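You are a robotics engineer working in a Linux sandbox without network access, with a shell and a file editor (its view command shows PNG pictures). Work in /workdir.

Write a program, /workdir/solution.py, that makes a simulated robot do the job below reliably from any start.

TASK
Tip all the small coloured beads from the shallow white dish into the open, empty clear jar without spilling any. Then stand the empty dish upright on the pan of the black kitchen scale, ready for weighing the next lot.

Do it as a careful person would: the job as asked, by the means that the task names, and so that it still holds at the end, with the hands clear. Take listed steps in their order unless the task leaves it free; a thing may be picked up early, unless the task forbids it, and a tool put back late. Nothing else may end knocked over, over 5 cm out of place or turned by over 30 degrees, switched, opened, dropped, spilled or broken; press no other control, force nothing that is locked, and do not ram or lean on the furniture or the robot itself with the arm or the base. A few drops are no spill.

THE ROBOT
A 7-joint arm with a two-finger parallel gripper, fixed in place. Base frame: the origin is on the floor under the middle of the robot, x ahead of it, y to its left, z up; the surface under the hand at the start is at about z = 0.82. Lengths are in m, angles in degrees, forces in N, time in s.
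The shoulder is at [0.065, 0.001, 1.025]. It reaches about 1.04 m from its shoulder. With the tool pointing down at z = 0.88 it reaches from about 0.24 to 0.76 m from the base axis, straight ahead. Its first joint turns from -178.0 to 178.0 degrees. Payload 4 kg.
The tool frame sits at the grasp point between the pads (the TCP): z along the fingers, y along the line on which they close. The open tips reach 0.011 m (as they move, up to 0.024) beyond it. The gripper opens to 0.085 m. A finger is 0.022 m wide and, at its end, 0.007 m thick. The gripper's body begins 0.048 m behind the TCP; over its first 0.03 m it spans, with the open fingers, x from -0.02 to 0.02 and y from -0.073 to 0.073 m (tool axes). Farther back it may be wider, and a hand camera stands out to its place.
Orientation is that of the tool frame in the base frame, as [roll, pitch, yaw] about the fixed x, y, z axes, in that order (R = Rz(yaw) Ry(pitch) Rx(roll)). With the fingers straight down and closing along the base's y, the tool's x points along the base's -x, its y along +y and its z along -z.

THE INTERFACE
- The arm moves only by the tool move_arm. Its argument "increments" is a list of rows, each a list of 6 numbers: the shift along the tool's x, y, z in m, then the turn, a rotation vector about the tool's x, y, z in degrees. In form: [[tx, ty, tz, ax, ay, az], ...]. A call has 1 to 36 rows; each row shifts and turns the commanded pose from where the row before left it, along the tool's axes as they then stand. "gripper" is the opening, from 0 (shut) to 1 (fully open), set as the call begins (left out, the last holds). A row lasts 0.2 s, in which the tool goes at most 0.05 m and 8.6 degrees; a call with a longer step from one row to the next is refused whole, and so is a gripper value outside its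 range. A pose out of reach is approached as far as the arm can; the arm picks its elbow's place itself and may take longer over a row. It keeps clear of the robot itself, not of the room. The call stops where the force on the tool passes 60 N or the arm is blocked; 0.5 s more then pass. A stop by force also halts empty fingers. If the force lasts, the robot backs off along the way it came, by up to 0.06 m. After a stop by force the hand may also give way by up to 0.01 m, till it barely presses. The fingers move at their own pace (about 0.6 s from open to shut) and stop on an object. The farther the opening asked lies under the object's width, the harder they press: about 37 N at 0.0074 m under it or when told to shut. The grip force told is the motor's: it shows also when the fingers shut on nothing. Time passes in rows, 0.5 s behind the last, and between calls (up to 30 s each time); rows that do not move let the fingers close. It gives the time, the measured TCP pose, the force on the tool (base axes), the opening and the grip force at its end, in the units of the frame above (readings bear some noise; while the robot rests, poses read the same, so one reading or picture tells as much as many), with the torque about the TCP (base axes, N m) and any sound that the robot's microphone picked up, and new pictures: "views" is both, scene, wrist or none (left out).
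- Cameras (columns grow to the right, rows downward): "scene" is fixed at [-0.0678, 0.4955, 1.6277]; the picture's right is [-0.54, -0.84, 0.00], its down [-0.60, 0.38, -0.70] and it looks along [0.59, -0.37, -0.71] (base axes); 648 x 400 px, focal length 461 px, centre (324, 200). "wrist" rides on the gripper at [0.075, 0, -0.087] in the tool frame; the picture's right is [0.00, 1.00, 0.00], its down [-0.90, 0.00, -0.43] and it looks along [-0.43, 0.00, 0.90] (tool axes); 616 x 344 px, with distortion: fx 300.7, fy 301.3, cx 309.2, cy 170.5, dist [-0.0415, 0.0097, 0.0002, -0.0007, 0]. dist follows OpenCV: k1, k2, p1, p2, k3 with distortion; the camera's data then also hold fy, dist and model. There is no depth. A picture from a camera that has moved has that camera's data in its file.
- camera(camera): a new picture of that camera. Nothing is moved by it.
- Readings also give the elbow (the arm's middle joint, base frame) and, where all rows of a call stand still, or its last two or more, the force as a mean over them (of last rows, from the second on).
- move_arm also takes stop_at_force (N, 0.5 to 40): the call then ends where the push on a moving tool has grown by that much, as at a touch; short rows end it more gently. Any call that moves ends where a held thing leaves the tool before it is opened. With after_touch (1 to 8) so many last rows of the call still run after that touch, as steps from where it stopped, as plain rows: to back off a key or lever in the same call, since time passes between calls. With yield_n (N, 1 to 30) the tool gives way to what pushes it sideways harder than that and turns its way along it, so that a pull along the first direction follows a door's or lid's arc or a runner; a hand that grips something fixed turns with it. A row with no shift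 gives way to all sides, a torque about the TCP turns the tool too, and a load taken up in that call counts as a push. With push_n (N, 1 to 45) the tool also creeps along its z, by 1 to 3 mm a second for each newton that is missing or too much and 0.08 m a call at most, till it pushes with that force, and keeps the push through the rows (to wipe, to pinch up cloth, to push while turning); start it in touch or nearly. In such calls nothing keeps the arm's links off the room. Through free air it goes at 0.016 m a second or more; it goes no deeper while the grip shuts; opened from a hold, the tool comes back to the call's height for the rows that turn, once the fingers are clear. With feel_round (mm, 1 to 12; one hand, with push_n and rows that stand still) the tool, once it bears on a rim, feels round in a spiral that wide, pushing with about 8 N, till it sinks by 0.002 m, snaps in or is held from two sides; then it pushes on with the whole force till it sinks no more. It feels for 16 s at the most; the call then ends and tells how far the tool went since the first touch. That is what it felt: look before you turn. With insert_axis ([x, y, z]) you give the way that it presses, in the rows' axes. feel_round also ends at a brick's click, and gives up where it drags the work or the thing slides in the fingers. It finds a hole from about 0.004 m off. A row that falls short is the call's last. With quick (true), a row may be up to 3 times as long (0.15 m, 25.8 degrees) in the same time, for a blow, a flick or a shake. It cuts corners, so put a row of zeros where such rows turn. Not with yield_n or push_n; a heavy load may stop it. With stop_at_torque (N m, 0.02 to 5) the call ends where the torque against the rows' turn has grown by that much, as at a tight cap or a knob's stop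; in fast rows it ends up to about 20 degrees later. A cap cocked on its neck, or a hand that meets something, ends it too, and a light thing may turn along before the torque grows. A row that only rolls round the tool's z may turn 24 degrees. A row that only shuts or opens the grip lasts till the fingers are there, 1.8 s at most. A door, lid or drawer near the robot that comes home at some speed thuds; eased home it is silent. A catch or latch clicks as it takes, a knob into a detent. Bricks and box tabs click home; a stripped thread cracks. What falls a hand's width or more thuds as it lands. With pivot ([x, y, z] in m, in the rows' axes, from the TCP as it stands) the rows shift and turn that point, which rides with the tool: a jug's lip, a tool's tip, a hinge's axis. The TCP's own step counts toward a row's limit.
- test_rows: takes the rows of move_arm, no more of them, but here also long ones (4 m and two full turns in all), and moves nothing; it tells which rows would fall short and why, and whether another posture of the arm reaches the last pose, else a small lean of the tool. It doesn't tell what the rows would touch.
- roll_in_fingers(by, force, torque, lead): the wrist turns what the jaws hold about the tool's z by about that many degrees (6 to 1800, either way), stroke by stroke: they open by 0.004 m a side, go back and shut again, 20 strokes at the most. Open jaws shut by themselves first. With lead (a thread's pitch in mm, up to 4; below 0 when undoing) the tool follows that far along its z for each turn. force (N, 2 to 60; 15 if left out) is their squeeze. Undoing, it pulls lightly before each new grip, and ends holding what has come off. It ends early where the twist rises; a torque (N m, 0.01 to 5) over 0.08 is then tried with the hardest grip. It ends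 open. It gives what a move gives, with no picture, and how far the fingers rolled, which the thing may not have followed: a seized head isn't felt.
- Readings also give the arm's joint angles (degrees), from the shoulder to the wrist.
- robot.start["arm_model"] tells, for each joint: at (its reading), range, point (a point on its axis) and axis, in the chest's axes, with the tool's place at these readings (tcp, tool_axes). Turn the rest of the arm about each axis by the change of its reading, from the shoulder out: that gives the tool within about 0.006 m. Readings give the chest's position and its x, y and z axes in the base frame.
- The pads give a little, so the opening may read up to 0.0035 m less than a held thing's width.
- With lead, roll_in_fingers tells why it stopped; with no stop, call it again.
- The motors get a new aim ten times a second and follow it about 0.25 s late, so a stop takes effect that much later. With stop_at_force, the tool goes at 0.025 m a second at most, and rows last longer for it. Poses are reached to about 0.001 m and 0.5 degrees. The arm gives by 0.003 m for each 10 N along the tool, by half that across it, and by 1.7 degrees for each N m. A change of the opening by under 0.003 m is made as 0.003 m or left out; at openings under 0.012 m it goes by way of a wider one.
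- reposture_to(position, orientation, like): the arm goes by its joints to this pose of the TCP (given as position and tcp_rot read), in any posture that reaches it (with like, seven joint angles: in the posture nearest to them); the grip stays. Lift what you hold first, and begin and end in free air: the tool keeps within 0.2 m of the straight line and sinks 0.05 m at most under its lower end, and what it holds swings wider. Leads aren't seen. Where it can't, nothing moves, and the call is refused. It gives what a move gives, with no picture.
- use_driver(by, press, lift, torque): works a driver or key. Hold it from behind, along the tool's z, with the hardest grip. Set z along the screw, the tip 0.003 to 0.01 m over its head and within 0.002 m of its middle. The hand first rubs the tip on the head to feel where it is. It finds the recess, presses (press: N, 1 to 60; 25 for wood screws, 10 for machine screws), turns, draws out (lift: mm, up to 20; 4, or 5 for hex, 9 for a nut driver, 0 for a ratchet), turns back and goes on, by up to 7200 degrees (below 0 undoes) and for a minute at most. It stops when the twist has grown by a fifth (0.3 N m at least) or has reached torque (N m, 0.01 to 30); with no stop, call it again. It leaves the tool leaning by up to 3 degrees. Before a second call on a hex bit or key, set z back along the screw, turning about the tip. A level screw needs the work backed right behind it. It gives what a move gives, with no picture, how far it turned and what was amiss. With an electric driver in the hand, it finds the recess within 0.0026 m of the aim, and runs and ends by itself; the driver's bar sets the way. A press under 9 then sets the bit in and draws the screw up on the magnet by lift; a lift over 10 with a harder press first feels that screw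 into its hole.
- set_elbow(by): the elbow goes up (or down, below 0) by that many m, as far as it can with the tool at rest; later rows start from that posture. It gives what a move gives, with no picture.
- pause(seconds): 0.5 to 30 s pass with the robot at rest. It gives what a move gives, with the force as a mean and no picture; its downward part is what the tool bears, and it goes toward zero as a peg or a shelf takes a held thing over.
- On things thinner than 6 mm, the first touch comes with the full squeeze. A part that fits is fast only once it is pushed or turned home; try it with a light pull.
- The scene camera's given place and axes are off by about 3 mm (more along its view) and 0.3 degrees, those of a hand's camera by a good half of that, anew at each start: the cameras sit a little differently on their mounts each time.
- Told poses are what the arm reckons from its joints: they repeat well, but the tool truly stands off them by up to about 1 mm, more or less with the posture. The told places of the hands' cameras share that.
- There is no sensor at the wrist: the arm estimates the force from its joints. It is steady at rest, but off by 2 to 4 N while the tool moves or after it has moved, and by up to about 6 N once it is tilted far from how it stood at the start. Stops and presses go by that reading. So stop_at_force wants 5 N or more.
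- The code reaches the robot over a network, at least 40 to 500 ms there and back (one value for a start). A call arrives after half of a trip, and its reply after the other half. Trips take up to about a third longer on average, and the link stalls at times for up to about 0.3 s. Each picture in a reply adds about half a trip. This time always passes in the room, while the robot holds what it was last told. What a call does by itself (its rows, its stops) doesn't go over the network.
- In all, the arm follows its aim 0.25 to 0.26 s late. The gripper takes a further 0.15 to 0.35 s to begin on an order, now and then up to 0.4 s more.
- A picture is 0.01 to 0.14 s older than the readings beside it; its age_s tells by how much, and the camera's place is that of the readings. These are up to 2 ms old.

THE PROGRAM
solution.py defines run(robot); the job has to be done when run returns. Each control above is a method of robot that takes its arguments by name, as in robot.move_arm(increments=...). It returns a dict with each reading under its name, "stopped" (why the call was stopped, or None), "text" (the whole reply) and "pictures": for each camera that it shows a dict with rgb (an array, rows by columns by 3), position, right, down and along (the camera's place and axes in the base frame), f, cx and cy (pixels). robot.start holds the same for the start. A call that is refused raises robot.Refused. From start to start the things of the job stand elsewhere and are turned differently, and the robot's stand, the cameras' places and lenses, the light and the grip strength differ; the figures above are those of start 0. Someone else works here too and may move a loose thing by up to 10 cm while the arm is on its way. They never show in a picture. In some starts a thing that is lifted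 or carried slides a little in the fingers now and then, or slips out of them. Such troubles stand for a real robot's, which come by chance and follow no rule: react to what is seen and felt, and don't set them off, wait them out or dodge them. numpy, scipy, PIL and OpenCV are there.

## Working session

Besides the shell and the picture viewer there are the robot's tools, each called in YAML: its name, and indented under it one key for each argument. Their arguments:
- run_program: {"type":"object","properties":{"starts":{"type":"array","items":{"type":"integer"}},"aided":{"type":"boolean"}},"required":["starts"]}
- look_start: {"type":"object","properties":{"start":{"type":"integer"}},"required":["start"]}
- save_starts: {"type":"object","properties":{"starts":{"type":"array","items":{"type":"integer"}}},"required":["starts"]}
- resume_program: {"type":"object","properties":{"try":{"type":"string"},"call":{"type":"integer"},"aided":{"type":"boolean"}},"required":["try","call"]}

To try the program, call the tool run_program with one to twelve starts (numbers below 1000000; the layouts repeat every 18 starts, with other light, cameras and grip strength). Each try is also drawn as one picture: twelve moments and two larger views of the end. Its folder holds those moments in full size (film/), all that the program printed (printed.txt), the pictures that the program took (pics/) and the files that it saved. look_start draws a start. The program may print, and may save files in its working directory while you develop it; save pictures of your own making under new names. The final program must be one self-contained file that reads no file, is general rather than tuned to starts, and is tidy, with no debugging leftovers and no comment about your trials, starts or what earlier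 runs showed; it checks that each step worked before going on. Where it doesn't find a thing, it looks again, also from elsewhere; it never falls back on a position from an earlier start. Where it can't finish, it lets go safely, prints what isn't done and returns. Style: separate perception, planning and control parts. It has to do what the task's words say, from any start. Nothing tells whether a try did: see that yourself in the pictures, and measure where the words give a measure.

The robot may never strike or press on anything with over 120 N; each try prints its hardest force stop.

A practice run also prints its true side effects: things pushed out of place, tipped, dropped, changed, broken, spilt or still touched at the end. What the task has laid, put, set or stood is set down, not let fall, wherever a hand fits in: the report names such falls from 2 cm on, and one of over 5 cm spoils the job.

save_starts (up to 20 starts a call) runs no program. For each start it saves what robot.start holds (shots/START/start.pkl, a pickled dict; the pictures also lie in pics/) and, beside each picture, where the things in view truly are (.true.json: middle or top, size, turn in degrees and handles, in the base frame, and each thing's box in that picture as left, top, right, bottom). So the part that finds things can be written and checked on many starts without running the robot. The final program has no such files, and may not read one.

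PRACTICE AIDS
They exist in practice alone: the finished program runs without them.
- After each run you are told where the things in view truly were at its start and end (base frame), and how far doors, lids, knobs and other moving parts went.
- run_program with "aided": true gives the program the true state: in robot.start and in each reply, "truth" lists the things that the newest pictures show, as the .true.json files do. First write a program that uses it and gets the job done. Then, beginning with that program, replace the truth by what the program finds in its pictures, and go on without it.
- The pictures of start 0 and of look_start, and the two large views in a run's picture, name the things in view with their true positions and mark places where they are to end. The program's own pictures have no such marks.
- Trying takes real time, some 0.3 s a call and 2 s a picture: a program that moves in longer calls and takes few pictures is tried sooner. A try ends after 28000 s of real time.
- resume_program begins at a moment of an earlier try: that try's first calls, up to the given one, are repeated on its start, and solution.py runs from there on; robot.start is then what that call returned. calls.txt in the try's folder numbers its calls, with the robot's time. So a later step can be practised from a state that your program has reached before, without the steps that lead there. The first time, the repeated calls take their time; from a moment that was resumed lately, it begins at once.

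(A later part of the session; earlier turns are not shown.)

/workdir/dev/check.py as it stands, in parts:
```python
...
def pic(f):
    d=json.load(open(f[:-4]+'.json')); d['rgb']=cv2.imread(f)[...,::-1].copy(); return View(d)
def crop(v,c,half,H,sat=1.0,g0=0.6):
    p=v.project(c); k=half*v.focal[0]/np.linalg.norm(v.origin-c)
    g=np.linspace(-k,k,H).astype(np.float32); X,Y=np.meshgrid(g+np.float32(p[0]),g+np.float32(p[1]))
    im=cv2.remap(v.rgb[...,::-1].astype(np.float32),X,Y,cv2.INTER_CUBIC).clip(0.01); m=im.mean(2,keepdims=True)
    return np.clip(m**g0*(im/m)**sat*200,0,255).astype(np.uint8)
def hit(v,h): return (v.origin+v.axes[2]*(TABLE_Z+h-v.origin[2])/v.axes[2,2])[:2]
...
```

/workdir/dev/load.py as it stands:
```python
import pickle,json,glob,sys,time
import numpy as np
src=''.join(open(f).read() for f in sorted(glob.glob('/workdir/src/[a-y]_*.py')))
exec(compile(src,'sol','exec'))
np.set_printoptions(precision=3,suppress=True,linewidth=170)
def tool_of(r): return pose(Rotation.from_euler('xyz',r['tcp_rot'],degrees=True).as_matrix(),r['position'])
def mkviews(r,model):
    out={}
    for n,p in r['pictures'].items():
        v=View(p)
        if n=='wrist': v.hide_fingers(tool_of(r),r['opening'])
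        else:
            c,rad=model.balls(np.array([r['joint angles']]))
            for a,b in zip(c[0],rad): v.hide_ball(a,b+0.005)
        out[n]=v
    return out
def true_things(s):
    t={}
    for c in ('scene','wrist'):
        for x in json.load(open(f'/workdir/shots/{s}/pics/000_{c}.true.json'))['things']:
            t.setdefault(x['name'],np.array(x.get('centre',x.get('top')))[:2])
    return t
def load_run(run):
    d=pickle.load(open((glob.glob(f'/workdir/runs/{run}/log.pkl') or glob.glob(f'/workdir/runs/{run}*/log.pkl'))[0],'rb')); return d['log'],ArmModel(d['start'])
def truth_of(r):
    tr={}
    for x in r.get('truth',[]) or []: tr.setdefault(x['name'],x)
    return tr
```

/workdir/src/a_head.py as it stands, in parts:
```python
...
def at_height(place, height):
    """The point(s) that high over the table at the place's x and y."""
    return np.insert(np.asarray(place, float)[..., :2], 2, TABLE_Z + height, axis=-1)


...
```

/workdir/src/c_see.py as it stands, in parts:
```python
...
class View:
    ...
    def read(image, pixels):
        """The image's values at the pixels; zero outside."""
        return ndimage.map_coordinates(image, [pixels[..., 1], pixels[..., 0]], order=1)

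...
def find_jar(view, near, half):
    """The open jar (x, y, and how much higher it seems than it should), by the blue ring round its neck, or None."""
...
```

run_program:
  starts: [720012,721213,722414,723615,724816,726017,727218,728419,729620]

```text
start 720012: the program ran to its end; ended at 176 s after 62 calls; force stops 0; side effects: none; picture: runs/029_start720012/film.png
truly, at the start (base frame, m): sorting dish middle [0.199, 0.412, 0.841], turned -106.0 degrees; bead jar middle [0.31, 0.252, 0.869], turned -91.0 degrees; kitchen scale pan top [0.521, 0.097, 0.838], turned -45.0 degrees; jar lid middle [0.339, 0.523, 0.914], turned -45.0 degrees; bead jar middle [0.339, 0.523, 0.869], turned -45.0 degrees; kitchen scale middle [0.508, 0.084, 0.829], turned -45.0 degrees
truly, at the end (base frame, m): sorting dish middle [0.519, 0.094, 0.859], turned 36.0 degrees; bead jar middle [0.31, 0.252, 0.869], turned -91.0 degrees; kitchen scale pan top [0.521, 0.097, 0.838], turned -45.0 degrees; jar lid middle [0.339, 0.523, 0.914], turned -45.0 degrees; kitchen scale middle [0.508, 0.084, 0.829], turned -45.0 degrees; bead jar middle [0.339, 0.523, 0.869], turned -45.0 degrees; kitchen scale tare button middle [0.486, -0.016, 0.839], slid to -0.0 (shut 0.0, open 0.002); top craft chest drawer middle [0.496, 0.213, 0.696], slid to 0.0 (shut 0.0, open 0.373); jar lid middle [0.622, 0.41, 0.827], turned -45.0 degrees
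truly, parts that move: top craft chest drawer slides from 0 (shut) to 373 (open) mm: 0 at the start, 0 to 0 on the way, 0 at the end; kitchen scale tare button slides from 0 (shut) to 2 (open) mm: -0 at the start, -0 to -0 on the way, -0 at the end; spray bottle trigger turns from 0 (shut) to 20 (open) degrees: -0 at the start, -0 to -0 on the way, -0 at the end; second craft chest drawer slides from 0 (shut) to 373 (open) mm: 0 at the start, 0 to 0 on the way, 0 at the end
Done: emptying the dish into the jar.
Done: standing the dish on the pan.
Done: making sure that no bead lies beside the jar.

start 721213: the program ran to its end; ended at 191 s after 62 calls; force stops 0; side effects: none; picture: runs/029_start721213/film.png
truly, at the start (base frame, m): sorting dish middle [0.251, 0.436, 0.841], turned -92.0 degrees; bead jar middle [0.435, 0.34, 0.869], turned 81.0 degrees; kitchen scale pan top [0.597, 0.107, 0.838], turned -45.0 degrees; jar lid middle [0.415, 0.533, 0.914], turned -45.0 degrees; bead jar middle [0.415, 0.533, 0.869], turned -45.0 degrees; jar lid middle [0.622, 0.41, 0.827], turned -45.0 degrees
truly, at the end (base frame, m): sorting dish middle [0.596, 0.106, 0.859], turned 21.0 degrees; bead jar middle [0.435, 0.34, 0.869], turned 81.0 degrees; kitchen scale pan top [0.597, 0.107, 0.838], turned -45.0 degrees; jar lid middle [0.415, 0.533, 0.914], turned -45.0 degrees; bead jar middle [0.415, 0.533, 0.869], turned -45.0 degrees; jar lid middle [0.622, 0.41, 0.827], turned -45.0 degrees; kitchen scale middle [0.585, 0.094, 0.829], turned -45.0 degrees; kitchen scale tare button middle [0.563, -0.005, 0.839], slid to -0.0 (shut 0.0, open 0.002)
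truly, parts that move: kitchen scale tare button slides from 0 (shut) to 2 (open) mm: -0 at the start, -0 to -0 on the way, -0 at the end
Done: emptying the dish into the jar.
Done: standing the dish on the pan.
Done: making sure that no bead lies beside the jar.

start 722414: the program ran to its end; ended at 195 s after 81 calls; force stops 0; side effects: none; picture: runs/029_start722414/film.png
truly, at the start (base frame, m): sorting dish middle [0.286, 0.371, 0.841], turned -36.0 degrees; bead jar middle [0.433, 0.4, 0.869], turned -19.0 degrees; kitchen scale pan top [0.554, 0.06, 0.838], turned -45.0 degrees; jar lid middle [0.372, 0.485, 0.914], turned -45.0 degrees; bead jar middle [0.372, 0.485, 0.869], turned -45.0 degrees
truly, at the end (base frame, m): sorting dish middle [0.554, 0.058, 0.859], turned 1.0 degrees; bead jar middle [0.433, 0.4, 0.869], turned -19.0 degrees; kitchen scale pan top [0.554, 0.06, 0.838], turned -45.0 degrees; jar lid middle [0.372, 0.485, 0.914], turned -45.0 degrees; bead jar middle [0.372, 0.485, 0.869], turned -45.0 degrees; jar lid middle [0.657, 0.375, 0.827], turned -45.0 degrees; top craft chest drawer middle [0.531, 0.178, 0.696], slid to 0.0 (shut 0.0, open 0.373); kitchen scale middle [0.542, 0.047, 0.829], turned -45.0 degrees
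truly, parts that move: top craft chest drawer slides from 0 (shut) to 373 (open) mm: 0 at the start, 0 to 0 on the way, 0 at the end; kitchen scale tare button slides from 0 (shut) to 2 (open) mm: -0 at the start, -0 to -0 on the way, -0 at the end; spray bottle trigger turns from 0 (shut) to 20 (open) degrees: -0 at the start, -0 to -0 on the way, -0 at the end; second craft chest drawer slides from 0 (shut) to 373 (open) mm: 0 at the start, 0 to 0 on the way, 0 at the end
Done: emptying the dish into the jar.
Done: standing the dish on the pan.
Done: making sure that no bead lies beside the jar.

start 723615: the program ran to its end; ended at 175 s after 61 calls; force stops 0; side effects: none; picture: runs/029_start723615/film.png
truly, at the start (base frame, m): sorting dish middle [0.269, 0.43, 0.841], turned -105.0 degrees; bead jar middle [0.485, 0.197, 0.869], turned -127.0 degrees; kitchen scale pan top [0.584, 0.05, 0.838], turned -45.0 degrees; kitchen scale middle [0.571, 0.037, 0.829], turned -45.0 degrees
truly, at the end (base frame, m): sorting dish middle [0.581, 0.05, 0.859], turned -163.0 degrees; bead jar middle [0.485, 0.197, 0.869], turned -127.0 degrees; kitchen scale pan top [0.584, 0.05, 0.838], turned -45.0 degrees; kitchen scale middle [0.571, 0.037, 0.829], turned -45.0 degrees; jar lid middle [0.622, 0.34, 0.827], turned -45.0 degrees; jar lid middle [0.401, 0.475, 0.914], turned -45.0 degrees; kitchen scale tare button middle [0.549, -0.063, 0.839], slid to -0.0 (shut 0.0, open 0.002); bead jar middle [0.401, 0.475, 0.869], turned -45.0 degrees; top craft chest drawer middle [0.496, 0.143, 0.696], slid to 0.0 (shut 0.0, open 0.373); spray bottle trigger middle [0.837, 0.069, 1.045], turned to -0.0 degrees (shut 0.0, open 20.0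); sponge middle [0.686, -0.12, 0.836]; spray bottle middle [0.863, 0.043, 0.955], turned -45.0 degrees
truly, parts that move: top craft chest drawer slides from 0 (shut) to 373 (open) mm: 0 at the start, 0 to 0 on the way, 0 at the end; spray bottle trigger turns from 0 (shut) to 20 (open) degrees: -0 at the start, -0 to -0 on the way, -0 at the end; kitchen scale tare button slides from 0 (shut) to 2 (open) mm: -0 at the start, -0 to -0 on the way, -0 at the end; second craft chest drawer slides from 0 (shut) to 373 (open) mm: 0 at the start, 0 to 0 on the way, 0 at the end
Done: emptying the dish into the jar.
Done: standing the dish on the pan.
Done: making sure that no bead lies beside the jar.

start 724816: the program ran to its end; ended at 191 s after 81 calls; force stops 0; side effects: none; picture: runs/029_start724816/film.png
truly, at the start (base frame, m): sorting dish middle [0.253, 0.315, 0.841], turned -31.0 degrees; bead jar middle [0.408, 0.361, 0.869], turned -43.0 degrees; kitchen scale pan top [0.518, 0.116, 0.838], turned -45.0 degrees; kitchen scale tare button middle [0.483, 0.004, 0.839], slid to -0.0 (shut 0.0, open 0.002); kitchen scale middle [0.505, 0.103, 0.829], turned -45.0 degrees
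truly, at the end (base frame, m): sorting dish middle [0.519, 0.116, 0.859], turned 3.0 degrees; bead jar middle [0.408, 0.361, 0.869], turned -43.0 degrees; kitchen scale pan top [0.518, 0.116, 0.838], turned -45.0 degrees; jar lid middle [0.335, 0.542, 0.914], turned -45.0 degrees; bead jar middle [0.335, 0.542, 0.869], turned -45.0 degrees; jar lid middle [0.622, 0.34, 0.827], turned -45.0 degrees; kitchen scale middle [0.505, 0.103, 0.829], turned -45.0 degrees; kitchen scale tare button middle [0.483, 0.004, 0.839], slid to -0.0 (shut 0.0, open 0.002); top craft chest drawer middle [0.496, 0.143, 0.696], slid to 0.0 (shut 0.0, open 0.373)
truly, parts that move: kitchen scale tare button slides from 0 (shut) to 2 (open) mm: -0 at the start, -0 to -0 on the way, -0 at the end; top craft chest drawer slides from 0 (shut) to 373 (open) mm: 0 at the start, 0 to 0 on the way, 0 at the end; spray bottle trigger turns from 0 (shut) to 20 (open) degrees: -0 at the start, -0 to -0 on the way, -0 at the end
Done: emptying the dish into the jar.
Done: standing the dish on the pan.
Done: making sure that no bead lies beside the jar.

start 726017: the program ran to its end; ended at 176 s after 63 calls; force stops 0; side effects: none; picture: runs/029_start726017/film.png
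truly, at the start (base frame, m): sorting dish middle [0.279, 0.359, 0.841], turned 112.0 degrees; bead jar middle [0.423, 0.223, 0.869], turned -130.0 degrees; kitchen scale pan top [0.643, 0.219, 0.838], turned -45.0 degrees
truly, at the end (base frame, m): sorting dish middle [0.643, 0.218, 0.859], turned 176.0 degrees; bead jar middle [0.423, 0.223, 0.869], turned -130.0 degrees; kitchen scale pan top [0.643, 0.219, 0.838], turned -45.0 degrees; kitchen scale tare button middle [0.609, 0.107, 0.839], slid to -0.0 (shut 0.0, open 0.002); kitchen scale middle [0.631, 0.206, 0.829], turned -45.0 degrees; top craft chest drawer middle [0.496, 0.213, 0.696], slid to 0.0 (shut 0.0, open 0.373); jar lid middle [0.622, 0.41, 0.827], turned -45.0 degrees; sponge middle [0.686, -0.049, 0.836]; spray bottle trigger middle [0.837, 0.139, 1.045], turned to -0.0 degrees (shut 0.0, open 20.0)
truly, parts that move: kitchen scale tare button slides from 0 (shut) to 2 (open) mm: -0 at the start, -0 to -0 on the way, -0 at the end; top craft chest drawer slides from 0 (shut) to 373 (open) mm: 0 at the start, 0 to 0 on the way, 0 at the end; spray bottle trigger turns from 0 (shut) to 20 (open) degrees: -0 at the start, -0 to -0 on the way, -0 at the end; second craft chest drawer slides from 0 (shut) to 373 (open) mm: 0 at the start, 0 to 0 on the way, 0 at the end
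Done: emptying the dish into the jar.
Done: standing the dish on the pan.
Done: making sure that no bead lies beside the jar.

start 727218: the program ran to its end; ended at 265 s after 99 calls; force stops 0; side effects: none; picture: runs/029_start727218/film.png
truly, at the start (base frame, m): sorting dish middle [0.371, 0.343, 0.841], turned 115.0 degrees; bead jar middle [0.555, 0.284, 0.869], turned -128.0 degrees; kitchen scale pan top [0.637, 0.072, 0.838], turned -45.0 degrees; kitchen scale tare button middle [0.602, -0.041, 0.839], slid to -0.0 (shut 0.0, open 0.002); kitchen scale middle [0.624, 0.059, 0.829], turned -45.0 degrees
truly, at the end (base frame, m): sorting dish middle [0.636, 0.073, 0.859], turned -59.0 degrees; bead jar middle [0.555, 0.284, 0.869], turned -128.0 degrees; kitchen scale pan top [0.637, 0.072, 0.838], turned -45.0 degrees; jar lid middle [0.657, 0.304, 0.827], turned -45.0 degrees; jar lid middle [0.454, 0.497, 0.914], turned -45.0 degrees; bead jar middle [0.454, 0.497, 0.869], turned -45.0 degrees; kitchen scale middle [0.624, 0.059, 0.829], turned -45.0 degrees; top craft chest drawer middle [0.531, 0.107, 0.696], slid to 0.0 (shut 0.0, open 0.373); kitchen scale tare button middle [0.602, -0.041, 0.839], slid to -0.0 (shut 0.0, open 0.002)
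truly, parts that move: kitchen scale tare button slides from 0 (shut) to 2 (open) mm: -0 at the start, -0 to -0 on the way, -0 at the end; top craft chest drawer slides from 0 (shut) to 373 (open) mm: 0 at the start, 0 to 0 on the way, 0 at the end; spray bottle trigger turns from 0 (shut) to 20 (open) degrees: -0 at the start, -0 to -0 on the way, -0 at the end; second craft chest drawer slides from 0 (shut) to 373 (open) mm: 0 at the start, 0 to 0 on the way, 0 at the end
Trouble: the beads lie too wide for the mouth of the jar.
Done: emptying the dish into the jar.
Done: standing the dish on the pan.
Done: making sure that no bead lies beside the jar.

start 728419: the program ran to its end; ended at 148 s after 61 calls; force stops 0; side effects: none; picture: runs/029_start728419/film.png
truly, at the start (base frame, m): sorting dish middle [0.271, 0.346, 0.841], turned 69.0 degrees; bead jar middle [0.31, 0.194, 0.869], turned 124.0 degrees; kitchen scale pan top [0.566, 0.071, 0.838], turned -45.0 degrees; jar lid middle [0.384, 0.497, 0.914], turned -45.0 degrees; bead jar middle [0.384, 0.497, 0.869], turned -45.0 degrees
truly, at the end (base frame, m): sorting dish middle [0.564, 0.077, 0.859], turned 13.0 degrees; bead jar middle [0.31, 0.194, 0.869], turned 124.0 degrees; kitchen scale pan top [0.566, 0.071, 0.838], turned -45.0 degrees; jar lid middle [0.384, 0.497, 0.914], turned -45.0 degrees; bead jar middle [0.384, 0.497, 0.869], turned -45.0 degrees; kitchen scale middle [0.554, 0.059, 0.829], turned -45.0 degrees; kitchen scale tare button middle [0.532, -0.041, 0.839], slid to -0.0 (shut 0.0, open 0.002); top craft chest drawer middle [0.532, 0.178, 0.696], slid to 0.0 (shut 0.0, open 0.373)
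truly, parts that move: kitchen scale tare button slides from 0 (shut) to 2 (open) mm: -0 at the start, -0 to -0 on the way, -0 at the end; top craft chest drawer slides from 0 (shut) to 373 (open) mm: 0 at the start, 0 to 0 on the way, 0 at the end
Done: emptying the dish into the jar.
Done: standing the dish on the pan.
Done: making sure that no bead lies beside the jar.

start 729620: the program ran to its end; ended at 261 s after 103 calls; force stops 0; side effects: none; picture: runs/029_start729620/film.png
truly, at the start (base frame, m): sorting dish middle [0.323, 0.452, 0.841], turned -13.0 degrees; bead jar middle [0.553, 0.434, 0.869], turned -103.0 degrees; kitchen scale pan top [0.67, 0.175, 0.838], turned -45.0 degrees; kitchen scale tare button middle [0.635, 0.062, 0.839], slid to -0.0 (shut 0.0, open 0.002)
truly, at the end (base frame, m): sorting dish middle [0.668, 0.176, 0.859], turned 141.0 degrees; bead jar middle [0.553, 0.434, 0.869], turned -103.0 degrees; kitchen scale pan top [0.67, 0.175, 0.838], turned -45.0 degrees; jar lid middle [0.487, 0.601, 0.914], turned -45.0 degrees; jar lid middle [0.657, 0.375, 0.827], turned -45.0 degrees; bead jar middle [0.487, 0.601, 0.869], turned -45.0 degrees; kitchen scale middle [0.657, 0.162, 0.829], turned -45.0 degrees; top craft chest drawer middle [0.531, 0.178, 0.696], slid to 0.0 (shut 0.0, open 0.373); kitchen scale tare button middle [0.635, 0.062, 0.839], slid to -0.0 (shut 0.0, open 0.002)
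truly, parts that move: kitchen scale tare button slides from 0 (shut) to 2 (open) mm: -0 at the start, -0 to -0 on the way, -0 at the end; top craft chest drawer slides from 0 (shut) to 373 (open) mm: 0 at the start, 0 to 0 on the way, 0 at the end; second craft chest drawer slides from 0 (shut) to 373 (open) mm: 0 at the start, 0 to 0 on the way, 0 at the end; spray bottle trigger turns from 0 (shut) to 20 (open) degrees: -0 at the start, -0 to -0 on the way, -0 at the end
Done: emptying the dish into the jar.
Done: standing the dish on the pan.
Done: making sure that no bead lies beside the jar.
```

```bash
cd /workdir && python dev/check.py 029 2>&1 | grep -v "Warn\|self.axes"
```

```text
029_start720012 24 pictures | ALL DONE 
029_start721213 24 pictures | ALL DONE 
029_start722414 29 pictures | ALL DONE 
029_start723615 24 pictures | ALL DONE 
029_start724816 29 pictures | ALL DONE 
029_start726017 24 pictures | ALL DONE 
029_start727218 35 pictures | Trouble: the beads lie too wide for the mouth of the jar. ALL DONE 
029_start728419 24 pictures | ALL DONE 
029_start729620 34 pictures | ALL DONE 
```

View /workdir/m.png

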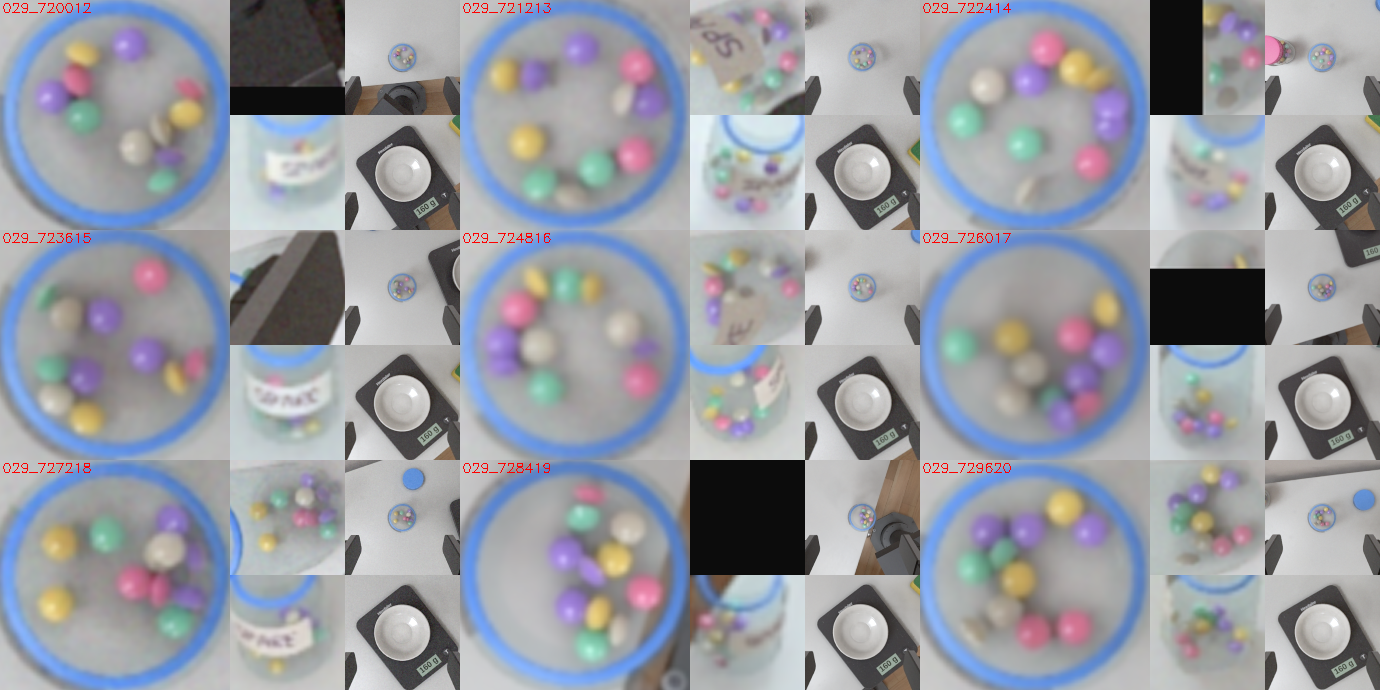

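```bash
cd /workdir && cat > dev/zoomjar.py <<'E'
exec(open('/workdir/dev/check.py').read().split('rows=[]')[0])
run='/workdir/runs/'+sys.argv[1]; W=sorted(glob.glob(run+'/pics/*_wrist.png')); v=pic(W[-1]); j=find_jar(v,hit(v,0.04),0.1); c=at_height(j,0.008)
cv2.imwrite('m.png',np.hstack([crop(v,c,0.034,400,1.4,1.0),crop(pic(W[-2]),c,0.04,400,1.4,1.0),crop(v,c,0.17,400,1.5,1.0)]))
E
python dev/zoomjar.py 029_start727218 2>/dev/null
```

```text
(no output)
```

View /workdir/m.png

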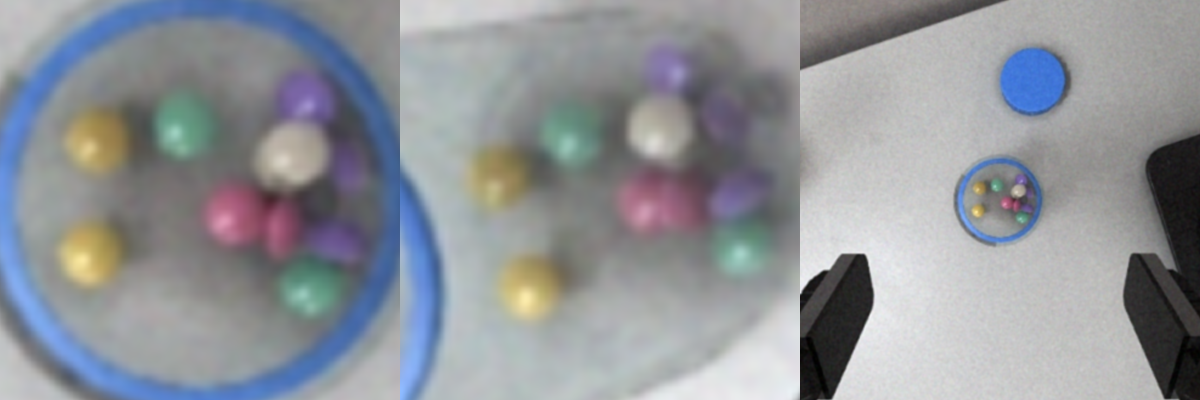

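run_program:
  starts: [730821,732022,733223,734424,735625,736826,738027,739228,740429]

```text
start 730821: the program ran to its end; ended at 146 s after 61 calls; force stops 0; side effects: none; picture: runs/030_start730821/film.png
truly, at the start (base frame, m): sorting dish middle [0.318, 0.255, 0.841], turned 144.0 degrees; bead jar middle [0.428, 0.339, 0.869], turned -35.0 degrees; kitchen scale pan top [0.645, 0.15, 0.838], turned -45.0 degrees; jar lid middle [0.462, 0.576, 0.914], turned -45.0 degrees
truly, at the end (base frame, m): sorting dish middle [0.641, 0.153, 0.859], turned 84.0 degrees; bead jar middle [0.428, 0.339, 0.869], turned -35.0 degrees; kitchen scale pan top [0.645, 0.15, 0.838], turned -45.0 degrees; jar lid middle [0.462, 0.576, 0.914], turned -45.0 degrees; bead jar middle [0.462, 0.576, 0.869], turned -45.0 degrees; jar lid middle [0.657, 0.375, 0.827], turned -45.0 degrees; kitchen scale middle [0.632, 0.137, 0.829], turned -45.0 degrees; top craft chest drawer middle [0.531, 0.178, 0.696], slid to 0.0 (shut 0.0, open 0.373); kitchen scale tare button middle [0.61, 0.038, 0.839], slid to -0.0 (shut 0.0, open 0.002)
truly, parts that move: kitchen scale tare button slides from 0 (shut) to 2 (open) mm: -0 at the start, -0 to -0 on the way, -0 at the end; top craft chest drawer slides from 0 (shut) to 373 (open) mm: 0 at the start, 0 to 0 on the way, 0 at the end; second craft chest drawer slides from 0 (shut) to 373 (open) mm: 0 at the start, 0 to 0 on the way, 0 at the end; spray bottle trigger turns from 0 (shut) to 20 (open) degrees: -0 at the start, -0 to -0 on the way, -0 at the end
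Done: emptying the dish into the jar.
Done: standing the dish on the pan.
Done: making sure that no bead lies beside the jar.

start 732022: the program ran to its end; ended at 195 s after 81 calls; force stops 0; side effects: none; picture: runs/030_start732022/film.png
truly, at the start (base frame, m): sorting dish middle [0.405, 0.496, 0.841], turned -4.0 degrees; bead jar middle [0.41, 0.231, 0.869], turned -118.0 degrees; kitchen scale pan top [0.677, 0.183, 0.838], turned -45.0 degrees
truly, at the end (base frame, m): sorting dish middle [0.679, 0.183, 0.859], turned 18.0 degrees; bead jar middle [0.41, 0.231, 0.869], turned -118.0 degrees; kitchen scale pan top [0.677, 0.183, 0.838], turned -45.0 degrees; kitchen scale middle [0.665, 0.17, 0.829], turned -45.0 degrees; kitchen scale tare button middle [0.643, 0.07, 0.839], slid to -0.0 (shut 0.0, open 0.002); top craft chest drawer middle [0.531, 0.178, 0.696], slid to 0.0 (shut 0.0, open 0.373); jar lid middle [0.657, 0.375, 0.827], turned -45.0 degrees; jar lid middle [0.495, 0.608, 0.914], turned -45.0 degrees; bead jar middle [0.495, 0.608, 0.869], turned -45.0 degrees
truly, parts that move: top craft chest drawer slides from 0 (shut) to 373 (open) mm: 0 at the start, 0 to 0 on the way, 0 at the end; second craft chest drawer slides from 0 (shut) to 373 (open) mm: 0 at the start, 0 to 0 on the way, 0 at the end; kitchen scale tare button slides from 0 (shut) to 2 (open) mm: -0 at the start, -0 to -0 on the way, -0 at the end; spray bottle trigger turns from 0 (shut) to 20 (open) degrees: -0 at the start, -0 to -0 on the way, -0 at the end
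Done: emptying the dish into the jar.
Done: standing the dish on the pan.
Done: making sure that no bead lies beside the jar.

start 733223: the program ran to its end; ended at 145 s after 61 calls; force stops 0; side effects: none; picture: runs/030_start733223/film.png
truly, at the start (base frame, m): sorting dish middle [0.467, 0.015, 0.841], turned -9.0 degrees; bead jar middle [0.621, -0.061, 0.869], turned -179.0 degrees; kitchen scale pan top [0.448, -0.365, 0.838], turned -90.0 degrees; jar lid middle [0.62, 0.065, 0.914], turned -90.0 degrees; bead jar middle [0.62, 0.065, 0.869], turned -90.0 degrees
truly, at the end (base frame, m): sorting dish middle [0.447, -0.362, 0.859], turned -57.0 degrees; bead jar middle [0.621, -0.061, 0.869], turned -179.0 degrees; kitchen scale pan top [0.448, -0.365, 0.838], turned -90.0 degrees; jar lid middle [0.62, 0.065, 0.914], turned -90.0 degrees; bead jar middle [0.62, 0.065, 0.869], turned -90.0 degrees; jar lid middle [0.68, -0.15, 0.827], turned -90.0 degrees; kitchen scale middle [0.43, -0.365, 0.829], turned -90.0 degrees; spray bottle trigger middle [0.64, -0.493, 1.045], turned to -0.0 degrees (shut 0.0, open 20.0)
truly, parts that move: spray bottle trigger turns from 0 (shut) to 20 (open) degrees: -0 at the start, -0 to -0 on the way, -0 at the end; kitchen scale tare button slides from 0 (shut) to 2 (open) mm: -0 at the start, -0 to -0 on the way, -0 at the end
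Done: emptying the dish into the jar.
Done: standing the dish on the pan.
Done: making sure that no bead lies beside the jar.

start 734424: the program ran to its end; ended at 148 s after 61 calls; force stops 0; side effects: none; picture: runs/030_start734424/film.png
truly, at the start (base frame, m): sorting dish middle [0.346, 0.293, 0.841], turned 61.0 degrees; bead jar middle [0.523, 0.426, 0.869], turned 35.0 degrees; kitchen scale pan top [0.663, 0.169, 0.838], turned -45.0 degrees
truly, at the end (base frame, m): sorting dish middle [0.664, 0.166, 0.859], turned 20.0 degrees; bead jar middle [0.523, 0.426, 0.869], turned 35.0 degrees; kitchen scale pan top [0.663, 0.169, 0.838], turned -45.0 degrees; jar lid middle [0.481, 0.594, 0.914], turned -45.0 degrees; bead jar middle [0.481, 0.594, 0.869], turned -45.0 degrees; jar lid middle [0.657, 0.375, 0.827], turned -45.0 degrees; kitchen scale middle [0.65, 0.156, 0.829], turned -45.0 degrees; top craft chest drawer middle [0.531, 0.178, 0.696], slid to 0.0 (shut 0.0, open 0.373); kitchen scale tare button middle [0.629, 0.056, 0.839], slid to -0.0 (shut 0.0, open 0.002)
truly, parts that move: top craft chest drawer slides from 0 (shut) to 373 (open) mm: 0 at the start, 0 to 0 on the way, 0 at the end; kitchen scale tare button slides from 0 (shut) to 2 (open) mm: -0 at the start, -0 to -0 on the way, -0 at the end; second craft chest drawer slides from 0 (shut) to 373 (open) mm: 0 at the start, 0 to 0 on the way, 0 at the end; spray bottle trigger turns from 0 (shut) to 20 (open) degrees: -0 at the start, -0 to -0 on the way, -0 at the end
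Done: emptying the dish into the jar.
Done: standing the dish on the pan.
Done: making sure that no bead lies beside the jar.

start 735625: the program ran to its end; ended at 155 s after 61 calls; force stops 0; side effects: none; picture: runs/030_start735625/film.png
truly, at the start (base frame, m): sorting dish middle [0.364, 0.475, 0.841], turned 39.0 degrees; bead jar middle [0.35, 0.267, 0.869], turned 179.0 degrees; kitchen scale pan top [0.642, 0.147, 0.838], turned -45.0 degrees; jar lid middle [0.459, 0.573, 0.914], turned -45.0 degrees
truly, at the end (base frame, m): sorting dish middle [0.642, 0.148, 0.859], turned 19.0 degrees; bead jar middle [0.35, 0.267, 0.869], turned 179.0 degrees; kitchen scale pan top [0.642, 0.147, 0.838], turned -45.0 degrees; jar lid middle [0.622, 0.34, 0.827], turned -45.0 degrees; jar lid middle [0.459, 0.573, 0.914], turned -45.0 degrees; kitchen scale middle [0.629, 0.135, 0.829], turned -45.0 degrees; top craft chest drawer middle [0.496, 0.143, 0.696], slid to 0.0 (shut 0.0, open 0.373); bead jar middle [0.459, 0.573, 0.869], turned -45.0 degrees; kitchen scale tare button middle [0.607, 0.035, 0.839], slid to -0.0 (shut 0.0, open 0.002)
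truly, parts that move: top craft chest drawer slides from 0 (shut) to 373 (open) mm: 0 at the start, 0 to 0 on the way, 0 at the end; kitchen scale tare button slides from 0 (shut) to 2 (open) mm: -0 at the start, -0 to -0 on the way, -0 at the end; spray bottle trigger turns from 0 (shut) to 20 (open) degrees: -0 at the start, -0 to -0 on the way, -0 at the end; second craft chest drawer slides from 0 (shut) to 373 (open) mm: 0 at the start, 0 to 0 on the way, 0 at the end
Done: emptying the dish into the jar.
Done: standing the dish on the pan.
Done: making sure that no bead lies beside the jar.

start 736826: the program ran to its end; ended at 144 s after 61 calls; force stops 0; side effects: none; picture: runs/030_start736826/film.png
truly, at the start (base frame, m): sorting dish middle [0.546, 0.429, 0.841], turned 124.0 degrees; bead jar middle [0.45, 0.362, 0.869], turned -42.0 degrees; kitchen scale pan top [0.642, 0.133, 0.838], turned -45.0 degrees; jar lid middle [0.459, 0.559, 0.914], turned -45.0 degrees
truly, at the end (base frame, m): sorting dish middle [0.632, 0.131, 0.859], turned -5.0 degrees; bead jar middle [0.45, 0.362, 0.869], turned -42.0 degrees; kitchen scale pan top [0.642, 0.133, 0.838], turned -45.0 degrees; jar lid middle [0.459, 0.559, 0.914], turned -45.0 degrees; bead jar middle [0.459, 0.559, 0.869], turned -45.0 degrees; kitchen scale middle [0.629, 0.12, 0.829], turned -45.0 degrees; jar lid middle [0.728, 0.375, 0.827], turned -45.0 degrees; top craft chest drawer middle [0.602, 0.178, 0.696], slid to 0.0 (shut 0.0, open 0.373)
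truly, parts that move: top craft chest drawer slides from 0 (shut) to 373 (open) mm: 0 at the start, 0 to 0 on the way, 0 at the end; kitchen scale tare button slides from 0 (shut) to 2 (open) mm: -0 at the start, -0 to -0 on the way, -0 at the end; spray bottle trigger turns from 0 (shut) to 20 (open) degrees: -0 at the start, -0 to -0 on the way, -0 at the end; second craft chest drawer slides from 0 (shut) to 373 (open) mm: 0 at the start, 0 to 0 on the way, 0 at the end
Done: emptying the dish into the jar.
Done: standing the dish on the pan.
Done: making sure that no bead lies beside the jar.

start 738027: the program ran to its end; ended at 219 s after 106 calls; force stops 0; side effects: none; picture: runs/030_start738027/film.png
truly, at the start (base frame, m): sorting dish middle [0.365, 0.371, 0.841], turned -8.0 degrees; bead jar middle [0.598, 0.301, 0.869], turned -45.0 degrees; kitchen scale pan top [0.53, 0.175, 0.838], turned -45.0 degrees; jar lid middle [0.347, 0.6, 0.914], turned -45.0 degrees
truly, at the end (base frame, m): sorting dish middle [0.532, 0.174, 0.859], turned 55.0 degrees; bead jar middle [0.598, 0.301, 0.869], turned -45.0 degrees; kitchen scale pan top [0.53, 0.175, 0.838], turned -45.0 degrees; jar lid middle [0.622, 0.41, 0.827], turned -45.0 degrees; kitchen scale middle [0.517, 0.162, 0.829], turned -45.0 degrees; kitchen scale tare button middle [0.495, 0.062, 0.839], slid to -0.0 (shut 0.0, open 0.002); spray bottle trigger middle [0.837, 0.139, 1.045], turned to -0.0 degrees (shut 0.0, open 20.0); top craft chest drawer middle [0.496, 0.214, 0.696], slid to 0.0 (shut 0.0, open 0.373); spray bottle middle [0.863, 0.113, 0.955], turned -45.0 degrees; sponge middle [0.686, -0.049, 0.836]
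truly, parts that move: kitchen scale tare button slides from 0 (shut) to 2 (open) mm: -0 at the start, -0 to -0 on the way, -0 at the end; top craft chest drawer slides from 0 (shut) to 373 (open) mm: 0 at the start, 0 to 0 on the way, 0 at the end; second craft chest drawer slides from 0 (shut) to 373 (open) mm: 0 at the start, 0 to 0 on the way, 0 at the end; spray bottle trigger turns from 0 (shut) to 20 (open) degrees: -0 at the start, -0 to -0 on the way, -0 at the end
Done: emptying the dish into the jar.
Done: standing the dish on the pan.
Done: making sure that no bead lies beside the jar.

start 739228: the program ran to its end; ended at 173 s after 61 calls; force stops 0; side effects: none; picture: runs/030_start739228/film.png
truly, at the start (base frame, m): sorting dish middle [0.264, 0.431, 0.841], turned -76.0 degrees; bead jar middle [0.602, 0.513, 0.869], turned -57.0 degrees; kitchen scale pan top [0.649, 0.225, 0.838], turned -45.0 degrees
truly, at the end (base frame, m): sorting dish middle [0.652, 0.225, 0.859], turned -153.0 degrees; bead jar middle [0.602, 0.513, 0.869], turned -57.0 degrees; kitchen scale pan top [0.649, 0.225, 0.838], turned -45.0 degrees; jar lid middle [0.658, 0.445, 0.827], turned -45.0 degrees; jar lid middle [0.467, 0.651, 0.914], turned -45.0 degrees; bead jar middle [0.467, 0.651, 0.869], turned -45.0 degrees; kitchen scale middle [0.636, 0.212, 0.829], turned -45.0 degrees; top craft chest drawer middle [0.532, 0.249, 0.696], slid to 0.0 (shut 0.0, open 0.373); kitchen scale tare button middle [0.614, 0.112, 0.839], slid to -0.0 (shut 0.0, open 0.002)
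truly, parts that move: top craft chest drawer slides from 0 (shut) to 373 (open) mm: 0 at the start, 0 to 0 on the way, 0 at the end; kitchen scale tare button slides from 0 (shut) to 2 (open) mm: -0 at the start, -0 to -0 on the way, -0 at the end; spray bottle trigger turns from 0 (shut) to 20 (open) degrees: -0 at the start, -0 to -0 on the way, -0 at the end
Done: emptying the dish into the jar.
Done: standing the dish on the pan.
Done: making sure that no bead lies beside the jar.

start 740429: the program ran to its end; ended at 240 s after 101 calls; force stops 0; side effects: none; picture: runs/030_start740429/film.png
truly, at the start (base frame, m): sorting dish middle [0.371, 0.409, 0.841], turned -46.0 degrees; bead jar middle [0.542, 0.337, 0.869], turned -38.0 degrees; kitchen scale pan top [0.607, 0.112, 0.838], turned -45.0 degrees; kitchen scale tare button middle [0.573, 0.0, 0.839], slid to -0.0 (shut 0.0, open 0.002)
truly, at the end (base frame, m): sorting dish middle [0.61, 0.108, 0.859], turned 73.0 degrees; bead jar middle [0.542, 0.337, 0.869], turned -38.0 degrees; kitchen scale pan top [0.607, 0.112, 0.838], turned -45.0 degrees; jar lid middle [0.425, 0.538, 0.914], turned -45.0 degrees; jar lid middle [0.693, 0.41, 0.827], turned -45.0 degrees; bead jar middle [0.425, 0.538, 0.869], turned -45.0 degrees; kitchen scale middle [0.595, 0.1, 0.829], turned -45.0 degrees; top craft chest drawer middle [0.567, 0.213, 0.696], slid to 0.0 (shut 0.0, open 0.373); spray bottle trigger middle [0.907, 0.139, 1.045], turned to -0.0 degrees (shut 0.0, open 20.0)
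truly, parts that move: kitchen scale tare button slides from 0 (shut) to 2 (open) mm: -0 at the start, -0 to -0 on the way, -0 at the end; top craft chest drawer slides from 0 (shut) to 373 (open) mm: 0 at the start, 0 to 0 on the way, 0 at the end; second craft chest drawer slides from 0 (shut) to 373 (open) mm: 0 at the start, 0 to 0 on the way, 0 at the end; spray bottle trigger turns from 0 (shut) to 20 (open) degrees: -0 at the start, -0 to -0 on the way, -0 at the end
Done: emptying the dish into the jar.
Done: standing the dish on the pan.
Done: making sure that no bead lies beside the jar.
```

```bash
cd /workdir && python dev/check.py 030 2>&1 | grep -v "Warn\|self.axes"; cmp solution.py runs/030_start740429/solution.py && echo same-file
```

```text
030_start730821 24 pictures | ALL DONE 
030_start732022 29 pictures | ALL DONE 
030_start733223 24 pictures | ALL DONE 
030_start734424 24 pictures | ALL DONE 
030_start735625 24 pictures | ALL DONE 
030_start736826 24 pictures | ALL DONE 
030_start738027 36 pictures | ALL DONE 
030_start739228 24 pictures | ALL DONE 
030_start740429 34 pictures | ALL DONE 
same-file
```

View /workdir/m.png

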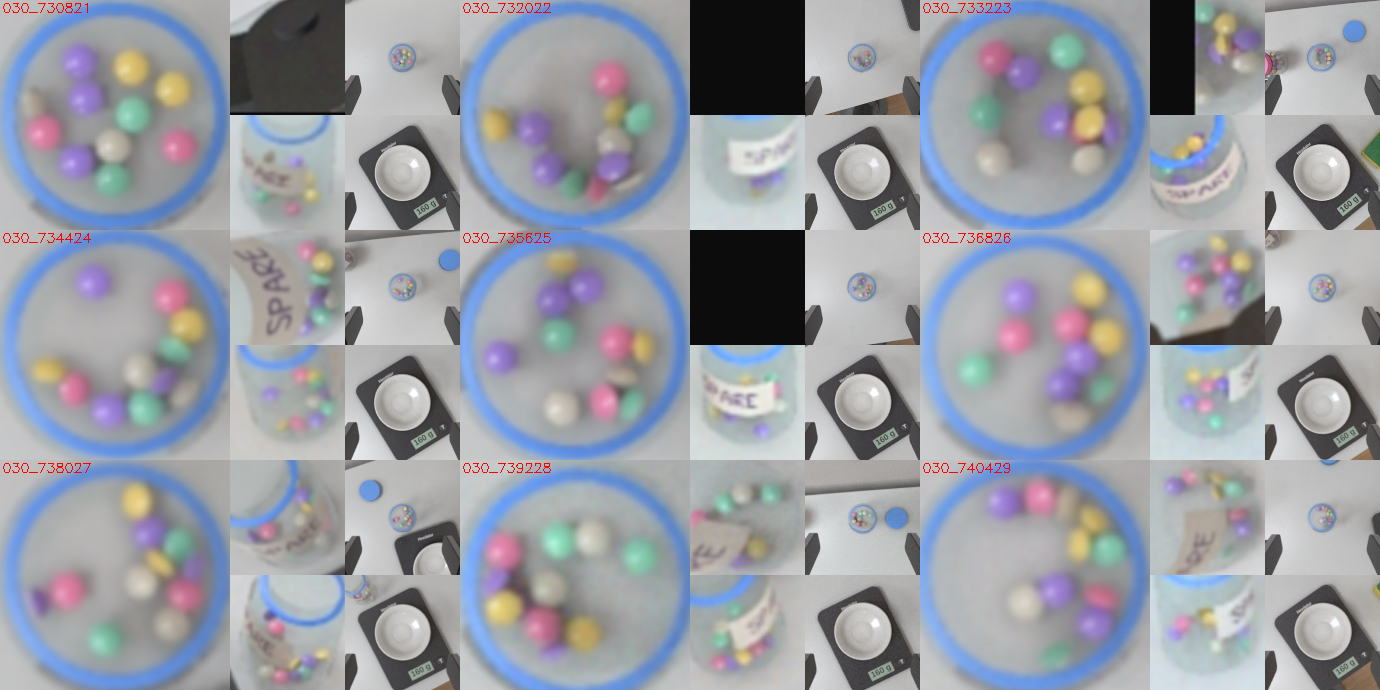

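```bash
cd /workdir && cat > dev/zoomjar.py <<'E'
exec(open('/workdir/dev/check.py').read().split('rows=[]')[0])
out=[]
for a in sys.argv[1:]:
    run='/workdir/runs/'+a; W=sorted(glob.glob(run+'/pics/*_wrist.png')); v=pic(W[-1]); j=find_jar(v,hit(v,0.04),0.1); c=at_height(j,0.008)
    S=[pic(f.replace('wrist','scene')) for f in W[-4:]]
    side=np.mean([crop(s,c,0.036,360,1.8,0.8) for s in S[-3:]],0).astype(np.uint8)
    out.append(np.hstack([crop(v,c,0.034,360,1.5,0.9),crop(pic(W[-2]),c,0.04,360,1.5,0.9),side,crop(v,c,0.17,360,1.5,1.0)]))
cv2.imwrite('m.png',np.vstack(out))
E
python dev/zoomjar.py 030_start736826 030_start739228 2>/dev/null
```

```text
(no output)
```

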